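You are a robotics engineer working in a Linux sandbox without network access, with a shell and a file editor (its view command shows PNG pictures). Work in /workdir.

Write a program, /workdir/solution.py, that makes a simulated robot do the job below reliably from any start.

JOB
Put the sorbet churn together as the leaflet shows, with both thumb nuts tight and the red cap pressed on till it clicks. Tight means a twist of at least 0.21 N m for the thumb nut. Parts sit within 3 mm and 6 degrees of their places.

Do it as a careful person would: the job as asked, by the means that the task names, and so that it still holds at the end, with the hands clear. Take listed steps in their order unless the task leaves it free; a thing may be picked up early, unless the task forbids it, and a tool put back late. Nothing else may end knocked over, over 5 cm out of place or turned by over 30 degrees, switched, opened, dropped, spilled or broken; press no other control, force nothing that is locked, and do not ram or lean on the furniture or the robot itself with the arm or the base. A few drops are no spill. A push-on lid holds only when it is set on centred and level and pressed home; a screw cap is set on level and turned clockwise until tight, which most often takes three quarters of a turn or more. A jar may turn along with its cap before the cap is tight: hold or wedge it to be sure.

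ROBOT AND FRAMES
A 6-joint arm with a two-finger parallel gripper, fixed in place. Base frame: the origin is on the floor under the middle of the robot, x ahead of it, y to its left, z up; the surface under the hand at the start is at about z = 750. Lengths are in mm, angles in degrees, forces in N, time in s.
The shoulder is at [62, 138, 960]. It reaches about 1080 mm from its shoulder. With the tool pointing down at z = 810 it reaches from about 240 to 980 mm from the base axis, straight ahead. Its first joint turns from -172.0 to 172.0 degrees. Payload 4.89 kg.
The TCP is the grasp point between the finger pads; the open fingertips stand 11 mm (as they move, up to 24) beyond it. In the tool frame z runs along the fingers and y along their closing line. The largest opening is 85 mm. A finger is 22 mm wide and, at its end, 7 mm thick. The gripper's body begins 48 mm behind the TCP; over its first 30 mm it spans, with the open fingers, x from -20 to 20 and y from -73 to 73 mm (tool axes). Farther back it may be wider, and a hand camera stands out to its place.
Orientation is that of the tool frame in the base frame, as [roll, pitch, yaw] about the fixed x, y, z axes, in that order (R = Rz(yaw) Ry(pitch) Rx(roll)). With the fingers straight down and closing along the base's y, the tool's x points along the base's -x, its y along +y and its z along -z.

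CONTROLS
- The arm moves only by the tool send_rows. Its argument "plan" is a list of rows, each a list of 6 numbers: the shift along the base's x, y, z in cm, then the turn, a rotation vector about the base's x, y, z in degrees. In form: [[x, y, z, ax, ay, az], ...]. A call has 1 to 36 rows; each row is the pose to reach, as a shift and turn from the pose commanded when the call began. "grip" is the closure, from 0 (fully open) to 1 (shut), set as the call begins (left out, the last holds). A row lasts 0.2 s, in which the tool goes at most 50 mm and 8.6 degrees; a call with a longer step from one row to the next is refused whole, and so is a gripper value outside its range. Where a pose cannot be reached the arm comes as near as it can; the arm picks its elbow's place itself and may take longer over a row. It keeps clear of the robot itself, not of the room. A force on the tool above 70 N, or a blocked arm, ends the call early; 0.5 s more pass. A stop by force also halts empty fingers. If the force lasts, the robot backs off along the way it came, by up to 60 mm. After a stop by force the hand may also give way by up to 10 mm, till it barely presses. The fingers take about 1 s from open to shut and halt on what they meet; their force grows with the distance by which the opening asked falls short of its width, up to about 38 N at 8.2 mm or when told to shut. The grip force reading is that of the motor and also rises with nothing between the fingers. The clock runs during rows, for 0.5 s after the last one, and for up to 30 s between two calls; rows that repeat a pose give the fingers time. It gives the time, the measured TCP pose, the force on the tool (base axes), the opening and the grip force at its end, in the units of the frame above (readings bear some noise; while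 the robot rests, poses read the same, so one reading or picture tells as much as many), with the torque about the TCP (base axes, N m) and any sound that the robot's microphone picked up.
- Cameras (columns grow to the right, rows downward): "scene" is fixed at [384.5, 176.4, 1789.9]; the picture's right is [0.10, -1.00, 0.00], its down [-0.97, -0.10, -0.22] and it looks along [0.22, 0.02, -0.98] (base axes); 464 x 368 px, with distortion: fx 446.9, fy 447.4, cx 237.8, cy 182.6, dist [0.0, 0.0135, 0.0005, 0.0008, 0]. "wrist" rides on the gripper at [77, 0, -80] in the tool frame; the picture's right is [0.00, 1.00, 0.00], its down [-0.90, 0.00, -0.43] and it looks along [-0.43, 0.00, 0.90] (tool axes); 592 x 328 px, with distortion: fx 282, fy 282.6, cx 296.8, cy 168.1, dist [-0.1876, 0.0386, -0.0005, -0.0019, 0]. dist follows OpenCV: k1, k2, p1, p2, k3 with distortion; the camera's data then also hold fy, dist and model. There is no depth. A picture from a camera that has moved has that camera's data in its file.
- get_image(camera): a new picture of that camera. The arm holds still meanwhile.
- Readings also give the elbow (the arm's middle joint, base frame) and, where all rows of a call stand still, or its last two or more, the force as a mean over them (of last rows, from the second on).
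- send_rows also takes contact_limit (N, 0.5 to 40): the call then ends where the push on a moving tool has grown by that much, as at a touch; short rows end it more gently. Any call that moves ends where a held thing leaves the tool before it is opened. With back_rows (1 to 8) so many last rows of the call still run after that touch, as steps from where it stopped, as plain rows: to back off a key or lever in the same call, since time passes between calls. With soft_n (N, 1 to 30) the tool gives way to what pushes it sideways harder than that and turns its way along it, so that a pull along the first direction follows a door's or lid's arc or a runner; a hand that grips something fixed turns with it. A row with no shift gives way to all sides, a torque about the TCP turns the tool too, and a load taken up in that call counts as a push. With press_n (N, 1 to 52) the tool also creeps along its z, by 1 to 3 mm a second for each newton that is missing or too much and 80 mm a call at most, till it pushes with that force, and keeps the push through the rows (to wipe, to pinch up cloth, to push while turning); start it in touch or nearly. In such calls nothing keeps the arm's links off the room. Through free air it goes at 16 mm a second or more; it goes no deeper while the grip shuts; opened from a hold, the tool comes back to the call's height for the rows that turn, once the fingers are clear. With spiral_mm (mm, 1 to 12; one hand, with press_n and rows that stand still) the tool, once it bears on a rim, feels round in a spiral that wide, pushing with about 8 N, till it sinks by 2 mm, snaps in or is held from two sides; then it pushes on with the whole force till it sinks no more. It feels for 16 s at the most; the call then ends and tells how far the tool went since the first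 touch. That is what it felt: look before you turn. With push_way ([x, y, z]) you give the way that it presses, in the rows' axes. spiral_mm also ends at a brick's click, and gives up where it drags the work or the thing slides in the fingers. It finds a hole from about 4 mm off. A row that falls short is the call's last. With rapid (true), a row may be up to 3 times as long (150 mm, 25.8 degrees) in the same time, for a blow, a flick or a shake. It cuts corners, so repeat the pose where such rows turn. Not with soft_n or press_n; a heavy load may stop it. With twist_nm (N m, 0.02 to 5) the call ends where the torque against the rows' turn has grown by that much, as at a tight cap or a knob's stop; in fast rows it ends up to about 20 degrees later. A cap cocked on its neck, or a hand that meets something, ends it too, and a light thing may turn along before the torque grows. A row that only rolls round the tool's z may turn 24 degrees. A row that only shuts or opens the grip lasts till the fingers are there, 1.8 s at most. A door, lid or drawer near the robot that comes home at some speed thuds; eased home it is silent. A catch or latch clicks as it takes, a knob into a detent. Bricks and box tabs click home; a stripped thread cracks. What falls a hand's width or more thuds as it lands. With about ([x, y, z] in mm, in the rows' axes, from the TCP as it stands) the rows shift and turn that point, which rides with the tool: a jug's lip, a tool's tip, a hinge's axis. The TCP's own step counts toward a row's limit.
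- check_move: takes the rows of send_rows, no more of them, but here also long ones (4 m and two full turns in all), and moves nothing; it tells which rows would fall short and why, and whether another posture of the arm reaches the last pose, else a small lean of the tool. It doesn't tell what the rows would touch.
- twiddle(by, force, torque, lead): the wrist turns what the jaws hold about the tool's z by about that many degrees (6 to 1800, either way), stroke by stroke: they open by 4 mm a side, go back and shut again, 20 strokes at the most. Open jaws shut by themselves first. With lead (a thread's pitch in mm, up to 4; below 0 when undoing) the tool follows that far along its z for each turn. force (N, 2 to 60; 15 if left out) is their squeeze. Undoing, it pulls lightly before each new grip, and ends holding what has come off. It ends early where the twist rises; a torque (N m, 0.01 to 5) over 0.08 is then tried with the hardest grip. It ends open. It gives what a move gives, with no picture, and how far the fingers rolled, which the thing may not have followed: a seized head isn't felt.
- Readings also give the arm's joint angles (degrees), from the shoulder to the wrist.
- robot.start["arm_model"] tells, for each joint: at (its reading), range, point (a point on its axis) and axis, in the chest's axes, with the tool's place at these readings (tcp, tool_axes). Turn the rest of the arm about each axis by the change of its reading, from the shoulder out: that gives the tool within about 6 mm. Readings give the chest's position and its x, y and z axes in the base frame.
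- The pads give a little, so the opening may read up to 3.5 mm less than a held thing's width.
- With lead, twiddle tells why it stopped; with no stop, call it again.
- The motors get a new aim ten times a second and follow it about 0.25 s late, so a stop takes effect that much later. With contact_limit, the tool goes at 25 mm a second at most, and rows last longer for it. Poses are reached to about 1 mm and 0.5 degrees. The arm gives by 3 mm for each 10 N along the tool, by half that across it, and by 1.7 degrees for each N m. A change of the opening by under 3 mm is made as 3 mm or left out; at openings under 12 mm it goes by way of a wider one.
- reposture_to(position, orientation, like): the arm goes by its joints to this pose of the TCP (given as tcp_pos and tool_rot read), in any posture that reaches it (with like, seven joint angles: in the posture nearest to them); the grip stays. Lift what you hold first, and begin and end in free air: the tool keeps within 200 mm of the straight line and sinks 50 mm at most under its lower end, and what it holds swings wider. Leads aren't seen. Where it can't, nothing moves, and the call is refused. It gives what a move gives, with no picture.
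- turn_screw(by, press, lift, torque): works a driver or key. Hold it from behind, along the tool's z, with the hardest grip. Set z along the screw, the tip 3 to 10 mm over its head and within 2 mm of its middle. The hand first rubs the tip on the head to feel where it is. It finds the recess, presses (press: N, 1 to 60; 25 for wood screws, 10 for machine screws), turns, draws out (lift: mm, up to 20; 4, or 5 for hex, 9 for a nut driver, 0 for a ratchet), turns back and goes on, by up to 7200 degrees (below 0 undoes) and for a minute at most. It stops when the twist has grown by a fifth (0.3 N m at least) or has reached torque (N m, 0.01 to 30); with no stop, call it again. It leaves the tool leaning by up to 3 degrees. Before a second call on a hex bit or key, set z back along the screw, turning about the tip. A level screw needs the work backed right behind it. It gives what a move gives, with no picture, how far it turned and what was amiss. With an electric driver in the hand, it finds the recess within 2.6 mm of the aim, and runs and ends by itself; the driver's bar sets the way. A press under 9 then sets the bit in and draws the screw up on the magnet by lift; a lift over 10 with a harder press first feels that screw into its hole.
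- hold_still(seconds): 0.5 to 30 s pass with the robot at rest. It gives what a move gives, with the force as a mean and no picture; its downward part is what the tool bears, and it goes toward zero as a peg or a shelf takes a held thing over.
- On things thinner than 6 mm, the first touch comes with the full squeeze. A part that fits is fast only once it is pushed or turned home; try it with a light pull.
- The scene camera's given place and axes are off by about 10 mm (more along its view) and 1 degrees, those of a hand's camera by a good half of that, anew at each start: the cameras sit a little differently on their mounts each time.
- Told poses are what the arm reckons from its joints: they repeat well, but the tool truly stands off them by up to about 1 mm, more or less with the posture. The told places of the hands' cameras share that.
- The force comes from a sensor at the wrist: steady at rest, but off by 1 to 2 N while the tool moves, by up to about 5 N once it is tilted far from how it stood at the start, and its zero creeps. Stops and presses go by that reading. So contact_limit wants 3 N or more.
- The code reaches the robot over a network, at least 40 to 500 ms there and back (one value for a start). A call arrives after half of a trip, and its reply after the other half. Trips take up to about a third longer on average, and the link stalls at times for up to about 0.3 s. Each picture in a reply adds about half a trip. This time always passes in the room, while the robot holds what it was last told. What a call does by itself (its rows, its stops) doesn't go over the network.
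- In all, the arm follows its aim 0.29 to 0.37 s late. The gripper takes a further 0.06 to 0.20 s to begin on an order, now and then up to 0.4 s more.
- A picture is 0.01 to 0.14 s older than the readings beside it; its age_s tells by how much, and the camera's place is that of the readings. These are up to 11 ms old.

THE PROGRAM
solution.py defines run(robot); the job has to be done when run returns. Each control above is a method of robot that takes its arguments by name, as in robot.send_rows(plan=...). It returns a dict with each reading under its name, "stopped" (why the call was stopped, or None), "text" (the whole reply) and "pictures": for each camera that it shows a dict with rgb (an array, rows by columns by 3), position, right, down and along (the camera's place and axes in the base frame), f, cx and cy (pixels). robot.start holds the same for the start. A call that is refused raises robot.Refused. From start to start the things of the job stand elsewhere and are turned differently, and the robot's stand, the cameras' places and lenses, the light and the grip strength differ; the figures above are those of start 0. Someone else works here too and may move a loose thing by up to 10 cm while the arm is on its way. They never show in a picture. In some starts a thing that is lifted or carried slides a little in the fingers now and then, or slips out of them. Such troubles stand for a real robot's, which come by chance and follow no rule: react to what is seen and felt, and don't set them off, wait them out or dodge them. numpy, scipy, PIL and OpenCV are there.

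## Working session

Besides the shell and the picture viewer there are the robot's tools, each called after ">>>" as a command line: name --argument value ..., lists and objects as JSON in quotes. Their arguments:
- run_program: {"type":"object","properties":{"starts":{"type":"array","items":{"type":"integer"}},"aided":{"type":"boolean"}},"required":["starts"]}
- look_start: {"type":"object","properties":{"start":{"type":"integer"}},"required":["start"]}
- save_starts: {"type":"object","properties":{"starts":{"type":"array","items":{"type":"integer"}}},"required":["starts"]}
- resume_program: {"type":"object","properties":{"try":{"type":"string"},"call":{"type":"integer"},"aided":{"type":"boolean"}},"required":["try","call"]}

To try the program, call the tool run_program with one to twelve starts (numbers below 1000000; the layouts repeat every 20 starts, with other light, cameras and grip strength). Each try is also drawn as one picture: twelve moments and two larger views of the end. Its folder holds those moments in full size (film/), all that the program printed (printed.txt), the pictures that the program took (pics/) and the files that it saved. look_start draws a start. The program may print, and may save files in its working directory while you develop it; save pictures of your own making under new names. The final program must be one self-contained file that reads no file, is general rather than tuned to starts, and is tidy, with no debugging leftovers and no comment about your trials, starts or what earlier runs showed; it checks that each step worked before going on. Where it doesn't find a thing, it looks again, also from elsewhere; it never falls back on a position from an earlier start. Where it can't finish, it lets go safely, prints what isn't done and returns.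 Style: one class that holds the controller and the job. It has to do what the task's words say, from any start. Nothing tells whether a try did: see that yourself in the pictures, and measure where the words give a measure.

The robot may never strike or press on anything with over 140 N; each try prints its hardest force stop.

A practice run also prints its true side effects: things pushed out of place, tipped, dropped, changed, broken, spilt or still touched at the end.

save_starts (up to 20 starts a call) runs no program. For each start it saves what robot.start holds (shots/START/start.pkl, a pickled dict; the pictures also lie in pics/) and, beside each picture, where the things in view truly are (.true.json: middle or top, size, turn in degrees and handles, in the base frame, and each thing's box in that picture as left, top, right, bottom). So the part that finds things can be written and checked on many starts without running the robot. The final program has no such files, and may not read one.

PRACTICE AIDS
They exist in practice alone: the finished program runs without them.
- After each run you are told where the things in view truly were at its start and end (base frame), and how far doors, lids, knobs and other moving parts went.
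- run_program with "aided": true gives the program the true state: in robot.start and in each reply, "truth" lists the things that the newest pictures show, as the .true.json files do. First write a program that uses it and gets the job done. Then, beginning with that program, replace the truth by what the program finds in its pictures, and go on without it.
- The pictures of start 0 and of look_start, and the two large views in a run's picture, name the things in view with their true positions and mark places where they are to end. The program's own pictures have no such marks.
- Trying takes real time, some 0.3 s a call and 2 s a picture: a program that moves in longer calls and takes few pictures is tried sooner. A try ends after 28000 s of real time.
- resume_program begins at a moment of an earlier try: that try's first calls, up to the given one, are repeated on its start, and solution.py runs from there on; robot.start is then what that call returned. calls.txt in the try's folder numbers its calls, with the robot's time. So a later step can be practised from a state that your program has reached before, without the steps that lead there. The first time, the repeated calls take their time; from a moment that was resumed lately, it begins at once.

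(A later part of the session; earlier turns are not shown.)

```bash
cd /workdir/dev && ./lg 026_start2 'LAID' 'leave' 170 | grep -v -E '^fit[0-9]+ (large|small|nut|cap|crank|lid|bridge|dasher|whole|pail)' | head -90
```

```text
LAID canister 675.1 25.0 750.0 0.0 0.0 -59.8
#69 20r[-252.4,481.2,263.9,-65.1,-9.5,-68.5]  p=477.6,446.9,1091.7 r=178.9,-12.5,-153.3 F=-0.7,0.3,0.1 T=-0.01,-0.13,0.04 w=85.2
#70 7r[-157.7,61.9,28.5,1.5,-12.5,-26.5]  p=319.7,508.5,1121.1 r=179.9,-0.1,-180.0 F=0.1,0.1,-0.4 T=0.01,-0.01,-0.01 w=85.2
== fit_part canister pail
== pick canister
#71 2r[0,0,0] {'grip': 0.0} p=319.8,508.6,1121.0 r=-180.0,-0.1,-180.0 F=0.6,0.2,-0.8 T=-0.01,0.07,-0.01 w=85.2
#73 17r[460.6,-71.6,-157.5,0,0,45.0]  p=780.9,437.2,962.7 r=-179.9,-0.2,-134.9 F=-0.3,0.2,-0.6 T=-0.01,-0.03,0.01 w=85.2
fit144 canister v[74] 780.1 437.0 750.0 0.0 0.0 0.0 d=0,0,0,0,0,0.0 s=0.02
>> Trying again: the canister is not where it was.
== look_again canister
#75 20r[-310.1,-497.0,82.0,0,0,-45.0]  p=470.5,-59.6,1045.1 r=-179.9,0,179.9 F=0.2,0.1,-0.2 T=0.04,0.02,-0.01 w=85.2
#78 12r[10.0,310.0,0]  p=480.3,249.9,1045.0 r=-179.9,-0.1,179.9 F=0.0,-0.2,-0.4 T=0.09,-0.02,0.01 w=85.2
#80 12r[-40.0,310.0,0,0,0,10.0]  p=440.0,560.3,1045.5 r=-179.8,-0.1,-170.1 F=0.4,-0.1,-0.4 T=0.05,0.03,0.00 w=85.2
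#82 8r[200.0,-40.0,0,0,0,20.0]  p=640.3,520.1,1044.8 r=-179.9,-0.1,-150.2 F=-0.4,0.4,0.0 T=-0.04,-0.06,-0.02 w=85.2
#84 10r[90.0,-190.0,0,0,0,60.0]  p=730.5,330.1,1045.2 r=179.9,0.1,-89.9 F=0.2,0.6,-0.2 T=-0.05,0.02,-0.02 w=85.2
#86 14r[-30.0,-130.0,0,0,0,-90.0]  p=700.5,199.7,1045.2 r=-179.7,0.2,179.9 F=0.0,0.7,-0.6 T=-0.08,0.01,0.00 w=85.2
#88 14r[60.0,-50.0,0,0,0,-90.0]  p=760.4,149.9,1045.0 r=-179.9,0.1,90.0 F=-0.6,1.0,0.0 T=-0.14,-0.08,0.01 w=85.2
#90 14r[-60.0,-210.0,0,0,0,90.0]  p=700.0,-60.0,1045.2 r=-180.0,0.3,179.8 F=0.1,0.6,-0.4 T=-0.04,0.01,0.00 w=85.2
fit156 canister v[87, 89, 91] 779.5 437.7 750.0 0.0 0.0 0.0 d=-0.6,0.7,0,0,0,0.0 s=0.03
fit162 canister v[87, 89, 91] 673.5 78.9 750.0 0.0 0.0 0.0 d=-0.5,-1.1,0,0,0,0.0 s=0.08
fit163 canister v[87, 89, 91] 629.2 424.6 750.0 0.0 0.0 0.0 d=-0.8,0.6,0,0,0,0.0 s=0.07
fit164 canister v[87, 89, 91] 539.0 167.1 750.0 0.0 0.0 0.0 d=1.0,-0.9,0,0,0,0.0 s=0.09
fit165 fallen canister v[87, 89, 91] 661.5 13.0 750.0 0.0 0.0 131.5 d=0.5,0,0,0,0,-0.5 s=0.59
fit166 fallen canister v[87, 89, 91] 682.8 35.1 750.0 0.0 0.0 139.5 d=-0.2,-0.9,0,0,0,-0.1 s=0.16
fit167 fallen canister v[87, 89, 91] 641.9 -0.0 750.0 0.0 0.0 -53.4 d=0.9,1.0,0,0,0,2.9 s=0.13
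fit168 fallen canister v[87, 89, 91] 661.5 13.0 750.0 0.0 0.0 131.5 d=0.0,0,0,0,0,-0.0 s=0.59
MOUTH 661.5 13.0 750.0 0.0 0.0 131.5
== stand_up fallen canister
== pick fallen canister
== pick fallen canister
#92 2r[0,0,0] {'grip': 0.0} p=700.0,-60.0,1045.2 r=-180.0,0.3,179.8 F=0.5,0.5,-0.2 T=-0.03,0.07,0.00 w=85.2
#94 9r[-38.5,73.0,-135.4,0,0,-48.5]  p=661.1,12.7,910.0 r=-179.9,0.1,131.5 F=0.2,-0.4,0.2 T=0.09,0.01,0.00 w=85.2
fit179 fallen canister v[95] 660.3 13.7 750.0 0.0 0.0 131.3 d=-0.1,0.7,0,0,0,-0.2 s=0.58
MOUTH 660.3 13.7 750.0 0.0 0.0 131.3
fit180 fallen canister v[95] 660.3 13.7 750.0 0.0 0.0 131.3 d=0.0,0,0,0,0,-0.0 s=0.59
MOUTH 660.3 13.7 750.0 0.0 0.0 131.3
#96 4r[-1.1,0.7,-75.0,0,0,-0.2]  p=660.1,13.7,834.9 r=-179.9,0.1,131.5 F=0.1,0.4,0.5 T=-0.05,-0.01,0.01 w=85.2
fit181 fallen canister v[97] 660.3 13.7 750.0 0.0 0.0 131.4 d=-0.1,0,0,0,0,0.1 s=0.46
MOUTH 660.3 13.7 750.0 0.0 0.0 131.4
fit182 fallen canister v[95, 97] 660.3 13.7 750.0 0.0 0.0 131.4 d=0.0,0,0,0,0,-0.0 s=0.54
MOUTH 660.3 13.7 750.0 0.0 0.0 131.4
#98 2r[-0.1,0,0,0,0,0.1]  p=660.1,13.7,835.0 r=-179.9,0.1,131.5 F=-0.1,0.1,0.9 T=-0.01,-0.04,0.01 w=85.2
#99 17r[0,0,-45.0] cl6 p=660.6,13.3,789.9 r=-179.9,0.1,131.5 F=-0.2,0.4,0.1 T=-0.01,-0.04,0.02 w=85.2
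#100 2r[0,0,0] {'grip': 0.18} p=660.6,13.4,790.0 r=-179.9,0.1,131.5 F=-0.2,0.5,0.4 T=0.03,-0.05,0.01 w=78.8
#103 6r[0,0,20.0]  p=659.9,13.6,809.5 r=-179.9,0.1,131.5 F=0.0,0,-2.9 T=0.00,-0.03,0.00 w=78.8
== set_down
#104 16r[39.9,-13.6,5.4,-0.1,0,30.0]  p=700.1,0.2,815.2 r=-179.8,0.2,161.3 F=-0.5,0.2,-2.0 T=0.00,-0.10,0.02 w=78.8
#106 4r[-0.1,0,-12.8,0,0,0.1]  p=700.4,0,802.0 r=-179.8,0.2,161.3 F=0.3,0.1,-2.0 T=0.03,0.01,0.01 w=78.8
#107 18r[0,0,-20.0] cl4 p=700.6,-0.1,795.6 r=-179.8,0.2,161.3 F=0.3,0.5,-1.8 T=-0.05,-0.01,-0.01 w=78.8 STOP9 changed by as much as was asked; the commanded pose now lies
== let_go
#108 2r[0,0,0] {'grip': 0.0} p=700.7,-0.2,795.9 r=-179.8,0.2,161.3 F=0.0,-0.9,0.6 T=0.03,0.02,0.00 w=85.2
#110 9r[0,0.1,45.0]  p=700.7,0,840.1 r=-179.8,0.2,161.3 F=-0.1,0,-0.5 T=0.01,-0.03,-0.03 w=85.2
== pick fallen canister
#111 2r[0,0,0] {'grip': 0.0} p=700.7,0,840.0 r=-179.8,0.2,161.3 F=0.1,0.1,-0.9 T=0.00,0.01,-0.03 w=85.2
#113 13r[-113.7,38.1,37.9,-14.3,-42.6,-0.1]  p=586.5,38.8,878.8 r=-179.8,44.8,161.4 F=0.6,0.4,-0.8 T=-0.01,0.00,-0.04 w=85.2
fit187 fallen canister v[114] 694.4 -5.9 750.0 0.0 0.0 168.8 d=-1.2,-0.6,0,0,0,-0.0 s=0.16
>> Trying again: the fallen canister is not where it was.
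== look_again fallen canister
#115 12r[-116.5,-98.3,166.5,7.3,44.6,17.7]  p=469.6,-60.2,1045.1 r=180.0,0.1,-179.9 F=0.2,0.2,-0.5 T=0.00,0.00,-0.01 w=85.2
#117 12r[10.0,310.0,0]  p=479.8,250.2,1044.8 r=180.0,0.1,-179.9 F=0.1,-0.7,-0.3 T=0.13,0.01,0.00 w=85.2
#119 12r[-40.0,310.0,0,0,0,10.0]  p=439.7,560.0,1044.7 r=179.9,0.2,-170.0 F=0.2,-0.3,-0.4 T=0.05,0.02,0.00 w=85.2
#121 8r[200.0,-40.0,0,0,0,20.0]  p=640.3,520.0,1044.2 r=180.0,0.1,-150.0 F=-0.1,0,-0.1 T=0.04,-0.03,0.01 w=85.2
#123 10r[90.0,-190.0,0,0,0,60.0]  p=730.3,330.0,1045.1 r=180.0,-0.1,-90.0 F=-0.3,0.8,-0.2 T=-0.07,-0.05,-0.03 w=85.2
#125 14r[-30.0,-130.0,0,0,0,-90.0]  p=700.3,200.4,1045.0 r=180.0,0.2,179.9 F=0.1,0.5,-0.3 T=-0.04,0.01,-0.03 w=85.2
#127 14r[60.0,-50.0,0,0,0,-90.0]  p=760.2,150.1,1045.0 r=-179.8,0.1,90.1 F=-0.6,0.3,-0.3 T=-0.01,-0.10,0.00 w=85.2
#129 14r[-60.0,-210.0,0,0,0,90.0]  p=700.0,-60.5,1044.4 r=-179.8,0.2,179.9 F=0.2,0.5,0.0 T=-0.04,0.01,0.01 w=85.2
fit199 fallen canister v[126, 128, 130] 700.3 -5.7 750.0 0.0 0.0 164.0 d=-0.2,-3.4,0,0,0,0.6 s=0.20
fit205 canister v[126, 128, 130] 723.2 76.3 750.0 0.0 0.0 0.0 d=0.2,-0.7,0,0,0,0.0 s=0.07
fit206 canister v[126, 128, 130] 707.0 37.4 750.0 0.0 0.0 0.0 d=0,-1.6,0,0,0,0.0 s=0.11
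fit207 canister v[126, 128, 130] 691.4 4.4 750.0 0.0 0.0 0.0 d=0.4,-0.6,0,0,0,0.0 s=0.10
fit208 fallen canister v[126, 128, 130] 697.9 -15.5 750.0 0.0 0.0 162.2 d=0.9,0.5,0,0,0,0.2 s=0.48
fit209 fallen canister v[126, 128, 130] 713.4 67.8 750.0 0.0 0.0 162.7 d=-0.6,0.8,0,0,0,0.7 s=0.09
fit210 fallen canister v[126, 128, 130] 702.1 39.6 750.0 0.0 0.0 -109.7 d=-0.9,0.6,0,0,0,-1.4 s=0.10
fit211 fallen canister v[126, 128, 130] 698.0 -15.5 750.0 0.0 0.0 162.2 d=0.0,0,0,0,0,0.0 s=0.48
MOUTH 698.0 -15.5 750.0 0.0 0.0 -17.8
== close_views
#131 18r[183.0,422.4,-159.3,0,0,22.3]  p=882.8,362.3,885.5 r=-180.0,-0.1,-157.7 F=0.0,-0.1,0.3 T=0.02,0.00,0.00 w=85.2
== close_views
#133 20r[-173.8,-548.2,98.8,0,0,-34.0]  p=708.8,-186.2,984.4 r=179.9,0.2,168.2 F=0.0,0.1,-0.6 T=0.02,0.00,-0.01 w=85.2
#134 16r[-292.5,-99.7,-98.8,0,0,-22.7]  p=416.8,-285.2,885.5 r=179.8,0.2,145.7 F=0.0,-0.5,0.5 T=0.10,-0.01,0.00 w=85.2
== stand_up fallen canister
== pick fallen canister
#136 2r[0,0,0] {'grip': 0.0} p=416.8,-285.2,885.6 r=179.8,0.2,145.7 F=-0.2,-0.3,0.9 T=0.07,-0.04,0.00 w=85.2
#138 20r[355.5,246.1,-49.7,19.9,40.5,15.7]  p=772.7,-39.5,835.9 r=179.9,-44.8,162.4 F=-1.4,0.8,0.9 T=-0.04,-0.30,0.06 w=85.2
fit224 fallen canister v[139] 696.5 -14.8 750.0 0.0 0.0 -17.3 d=-0.5,-0.3,0,0,0,0.5 s=0.65
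MOUTH 696.5 -14.8 750.0 0.0 0.0 -17.3
fit225 fallen canister v[139] 696.5 -14.8 750.0 0.0 0.0 -17.3 d=0,0,0,0,0,-0.0 s=0.65
MOUTH 696.5 -14.8 750.0 0.0 0.0 -17.3
#140 3r[-11.4,4.4,-10.6,0,0,0.5]  p=760.5,-35.1,825.4 r=179.9,-44.8,162.9 F=-0.9,0.9,1.1 T=-0.05,-0.29,0.08 w=85.2
fit226 fallen canister v[141] 696.1 -14.8 750.0 0.0 0.0 -17.3 d=-0.4,0,0,0,0,0.1 s=0.67
```

View /workdir/runs/026_start2/film.png

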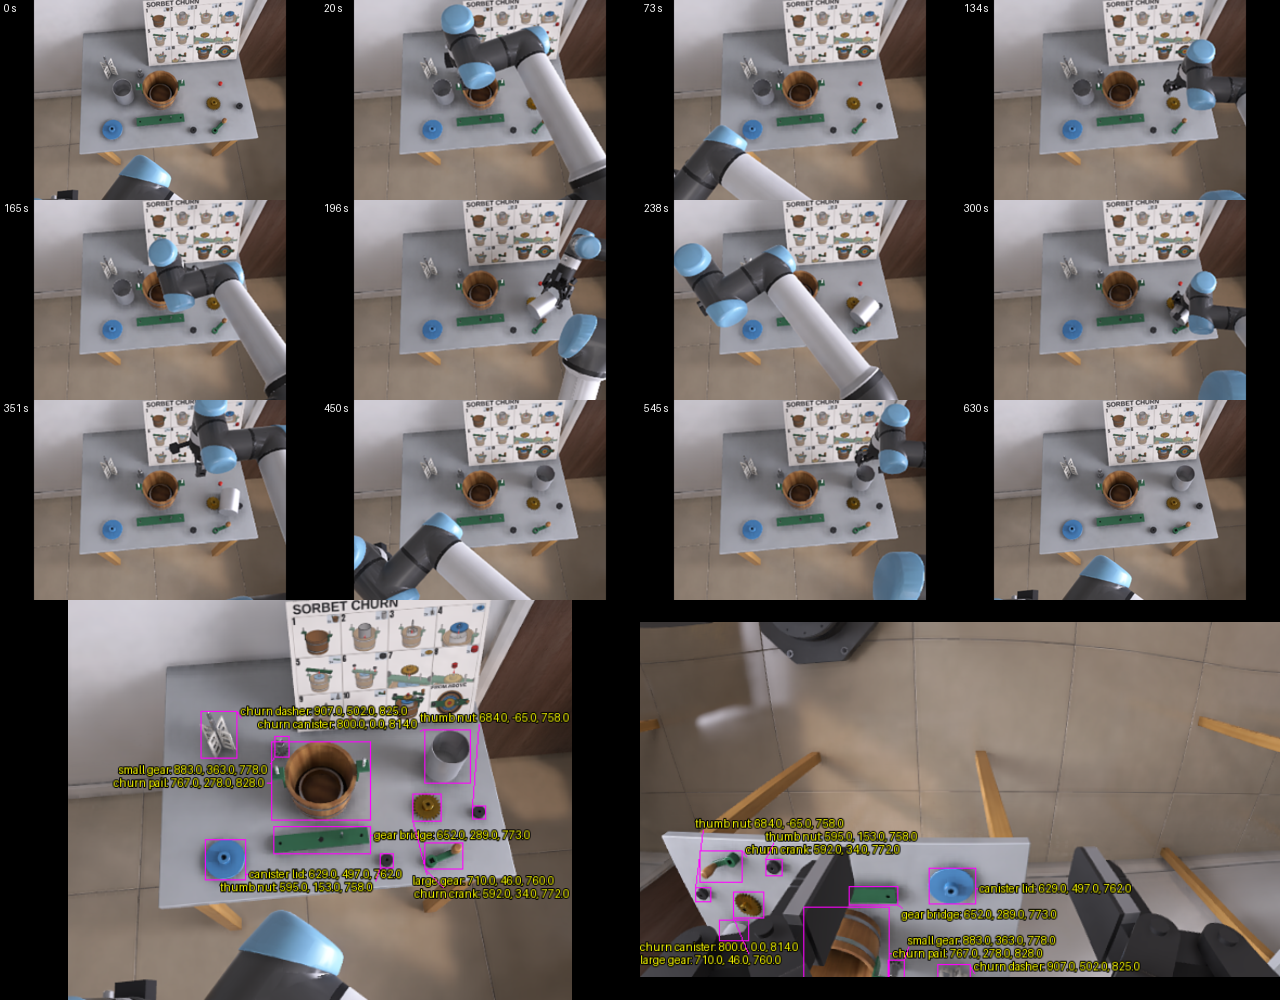

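```bash
cd /workdir/dev && for r in 026_start6 026_start3; do echo "--- $r"; ./lg $r '== pick canister' 'leave' 150 | grep -E '^(==|>>|MOUTH|LAID|SLID)|STOP|stopped|heard|F=[^ ]*([3-9]\.[0-9]|[0-9]{2}\.)' | awk '!(/^MOUTH/ && p~/^MOUTH/){print} {p=$0}' | cut -c1-150 | head -70; done
```

```text
--- 026_start6
== pick canister
#38 16r[27.6,-15.9,-31.8] cl6 p=744.9,569.2,846.6 r=179.7,-45.0,-29.7 F=-3.0,2.8,2.0 T=-0.18,-0.13,-0.10 w=85.0
#39 2r[0,0,0] {'grip': 0.18} p=744.8,569.3,846.8 r=179.7,-45.0,-29.7 F=-2.9,3.0,2.4 T=-0.17,-0.11,-0.13 w=79.4
== set_down
#44 18r[-131.0,-113.4,-182.8,58.5,5.1,-42.1]  p=628.3,248.7,817.7 r=140.8,37.7,153.6 F=-1.4,2.2,3.1 T=-0.48,0.48,-0.34 w=78.8
SLID fallen canister -0.9 0.7 1.9 0.6 1.3 -0.2
#46 4r[0,0,-13.9,0.6,1.3,0.2]  p=627.9,248.4,805.4 r=140.4,37.0,154.0 F=-2.7,3.1,7.6 T=-0.35,0.13,-0.25 w=78.8
#47 18r[0,0,-20.0] cl4 p=627.8,248.1,792.0 r=140.4,37.0,154.1 F=-2.8,1.6,7.0 T=-0.43,0.46,-0.35 w=78.8 STOP13 changed by as much as was asked; the com
== let_go
#48 2r[0,0,0] {'grip': 0.0} p=627.8,248.2,792.1 r=140.7,36.5,153.7 F=-2.0,1.6,4.4 T=-0.41,0.28,-0.34 w=85.0
#50 9r[-31.1,-16.4,28.1]  p=597.6,232.1,820.2 r=140.7,36.5,153.7 F=-0.8,1.8,4.5 T=-0.40,0.35,-0.29 w=85.0
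LAID canister 675.0 250.3 750.0 0.0 0.0 -179.5
== fit_part canister pail
== pick canister
>> Trying again: the canister is not where it was.
== look_again canister
MOUTH 668.6 245.9 750.0 0.0 0.0 179.7
== stand_up fallen canister
== pick fallen canister
#75 15r[-151.8,306.5,-166.5,-0.1,-45.0,-0.3]  p=547.7,246.2,878.9 r=179.7,44.9,179.5 F=-2.0,2.5,3.3 T=-0.24,0.11,-0.29 w=85.0
MOUTH 671.4 246.0 750.0 0.0 0.0 179.9
#81 2r[0,0,0] {'grip': 0.18} p=635.8,246.5,793.6 r=179.8,44.9,179.6 F=-3.1,2.1,2.9 T=-0.24,0.10,-0.24 w=78.8
== set_down
#89 18r[0,0,-20.0] cl4 p=650.4,246.3,835.5 r=179.5,-45.1,89.7 F=1.0,-0.9,4.0 T=-0.28,0.20,0.07 w=78.8 STOP14 changed by as much as was asked; the comm
== let_go
#90 2r[0,0,0] {'grip': 0.0} p=650.4,246.3,835.6 r=179.5,-45.1,89.7 F=1.2,-0.9,3.7 T=-0.31,0.14,0.09 w=85.0
#92 9r[-0.4,-31.9,31.8]  p=649.9,214.5,867.3 r=179.5,-45.1,89.7 F=0.7,-0.3,4.4 T=-0.44,0.10,0.03 w=85.0
== pick canister
#93 2r[0,0,0] {'grip': 0.0} p=649.9,214.6,867.2 r=179.5,-45.1,89.7 F=0.6,-0.3,4.4 T=-0.43,0.09,0.02 w=85.0
== bring pail
== insert
#116 9r[0,0,-9.6] cl4 p=719.4,375.7,857.2 r=-180.0,0,-164.2 F=-0.4,0.6,-1.8 T=-0.08,-0.05,0.02 w=79.4 STOP8 changed by as much as was asked; the comma
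== let_go
== check_seated canister
== pick dasher
#131 2r[-0.1,-0.1,0,0,0,0.1]  p=681.1,693.9,910.3 r=-180.0,-44.8,-9.6 F=-3.0,2.8,2.6 T=-0.23,-0.05,-0.24 w=24.1
== set_down
#138 20r[-7.4,-137.9,-110.9,68.6,37.3,-68.0]  p=632.3,181.7,926.1 r=125.8,29.8,165.2 F=-0.1,0.9,4.5 T=-0.69,0.45,-0.12 w=10.1
#139 6r[31.3,36.5,-116.3,0.5,-0.3,-0.2]  p=663.5,218.2,810.1 r=125.1,30.3,164.5 F=-0.1,0.8,5.0 T=-0.73,0.48,-0.12 w=10.1
#141 4r[0,0,-13.1,0,-0.1,0.1]  p=663.3,218.5,797.1 r=125.1,30.3,164.5 F=-0.1,1.2,4.6 T=-0.72,0.48,-0.15 w=10.1
#142 18r[0,0,-20.0] cl4 p=663.6,217.7,784.2 r=124.8,30.5,164.4 F=-0.6,0.9,6.2 T=-0.65,0.35,-0.17 w=10.1 STOP14 changed by as much as was asked; the co
== let_go
#143 2r[0,0,0] {'grip': 0.72} p=663.6,217.7,784.2 r=124.9,30.0,164.4 F=-0.3,1.3,6.2 T=-0.73,0.42,-0.17 w=24.1
#145 9r[-22.2,-32.1,22.4]  p=641.8,186.2,806.1 r=124.9,30.1,164.9 F=-0.6,1.0,5.1 T=-0.61,0.33,-0.19 w=24.1
LAID dasher 725.1 249.4 750.0 0.0 0.0 -160.1
== fit_part dasher pail
== pick dasher
>> Trying again: the dasher is not where it was.
== look_again dasher
== close_views
== close_views
== stand_up fallen dasher
== pick fallen dasher
#175 11r[-134.0,-72.5,-107.3,15.6,-42.2,-0.5]  p=589.9,199.2,874.1 r=-180.0,44.9,-160.1 F=-2.5,1.9,3.9 T=-0.32,0.11,-0.31 w=24.1
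#177 4r[49.9,18.7,-53.0,0,0,-0.3]  p=639.9,218.5,820.5 r=-180.0,44.8,-160.1 F=-1.7,2.2,3.6 T=-0.35,0.15,-0.32 w=24.1
>> Trying again: the fallen dasher is not where it was.
== look_again fallen dasher
== close_views
== close_views
== stand_up fallen dasher
== pick fallen dasher
#201 11r[-109.7,-36.8,-107.3,14.4,-42.6,0.5]  p=670.8,223.2,873.6 r=-179.8,44.7,-160.9 F=-1.4,2.0,3.0 T=-0.30,0.15,-0.27 w=24.1
#203 4r[50.9,17.7,-53.0,0,0,-0.2]  p=722.3,241.3,820.9 r=-179.8,44.7,-160.9 F=-1.5,2.3,3.9 T=-0.37,0.20,-0.30 w=24.1
#205 2r[0.1,0.1,0,0,0,0.1]  p=722.2,241.2,820.9 r=-179.8,44.7,-160.9 F=-1.3,2.4,3.9 T=-0.38,0.22,-0.31 w=24.1
#206 17r[30.1,10.3,-31.8] cl6 p=752.6,251.5,789.2 r=-179.8,44.7,-160.9 F=-1.7,2.4,3.9 T=-0.38,0.20,-0.31 w=24.1
#207 2r[0,0,0] {'grip': 1.0} p=752.6,251.5,789.2 r=-179.8,44.7,-160.9 F=-1.6,2.4,4.2 T=-0.40,0.21,-0.32 w=10.1
== set_down
#215 18r[0,0,-20.0] cl4 p=807.1,239.9,866.8 r=-179.8,-45.2,124.1 F=1.6,-1.3,3.1 T=-0.08,0.02,0.08 w=10.1 STOP14 changed by as much as was asked; the c
== let_go
== pick dasher
--- 026_start3
== pick canister
#42 6r[0,0,20.0]  p=812.6,520.1,867.0 r=-179.8,-45.3,-30.2 F=1.0,-1.1,-3.0 T=0.14,0.09,0.09 w=79.2
== set_down
#47 18r[0,0,-20.0] cl4 p=600.1,85.2,800.7 r=140.9,37.4,-86.6 F=-0.2,1.3,0.0 T=-0.35,-0.31,0.09 w=79.2 STOP7 changed by as much as was asked; the comma
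== let_go
LAID canister 575.3 125.1 750.0 0.0 0.0 -60.1
== fit_part canister pail
== pick canister
>> Trying again: the canister is not where it was.
== look_again canister
MOUTH 568.9 115.8 750.0 0.0 0.0 -55.9
== stand_up fallen canister
== pick fallen canister
MOUTH 568.8 117.2 750.0 0.0 0.0 -56.2
== set_down
#90 18r[0,0,-20.0] cl4 p=598.2,103.0,840.3 r=179.8,44.9,124.2 F=1.5,-0.8,0.1 T=0.07,0.20,0.01 w=78.8 STOP10 changed by as much as was asked; the comma
== let_go
== pick canister
== bring pail
== insert
#120 9r[0,0,-9.6] cl4 p=680.5,290.6,863.4 r=-179.7,0.1,-158.7 F=0.0,0.1,-1.7 T=0.00,-0.01,0.03 w=79.6 STOP4 changed by as much as was asked; the comma
SLID canister -0.6 -0.6 -5.9 -0.2 0.2 -0.0
== let_go
== check_seated canister
== pick dasher
== set_down
#142 20r[-4.0,-10.0,-57.2,90.6,-57.5,-89.8]  p=649.6,547.6,841.4 r=-140.0,39.8,-155.7 F=0.9,-1.1,-0.4 T=0.14,0.10,0.15 w=0.0 stopped in row 20: the he
>> Not done: the fallen dasher has slipped out of the fingers. Not fitted: bridge, lid, large gear, crank, cap, fallen dasher, nut, nut, small gear.
== leave
```

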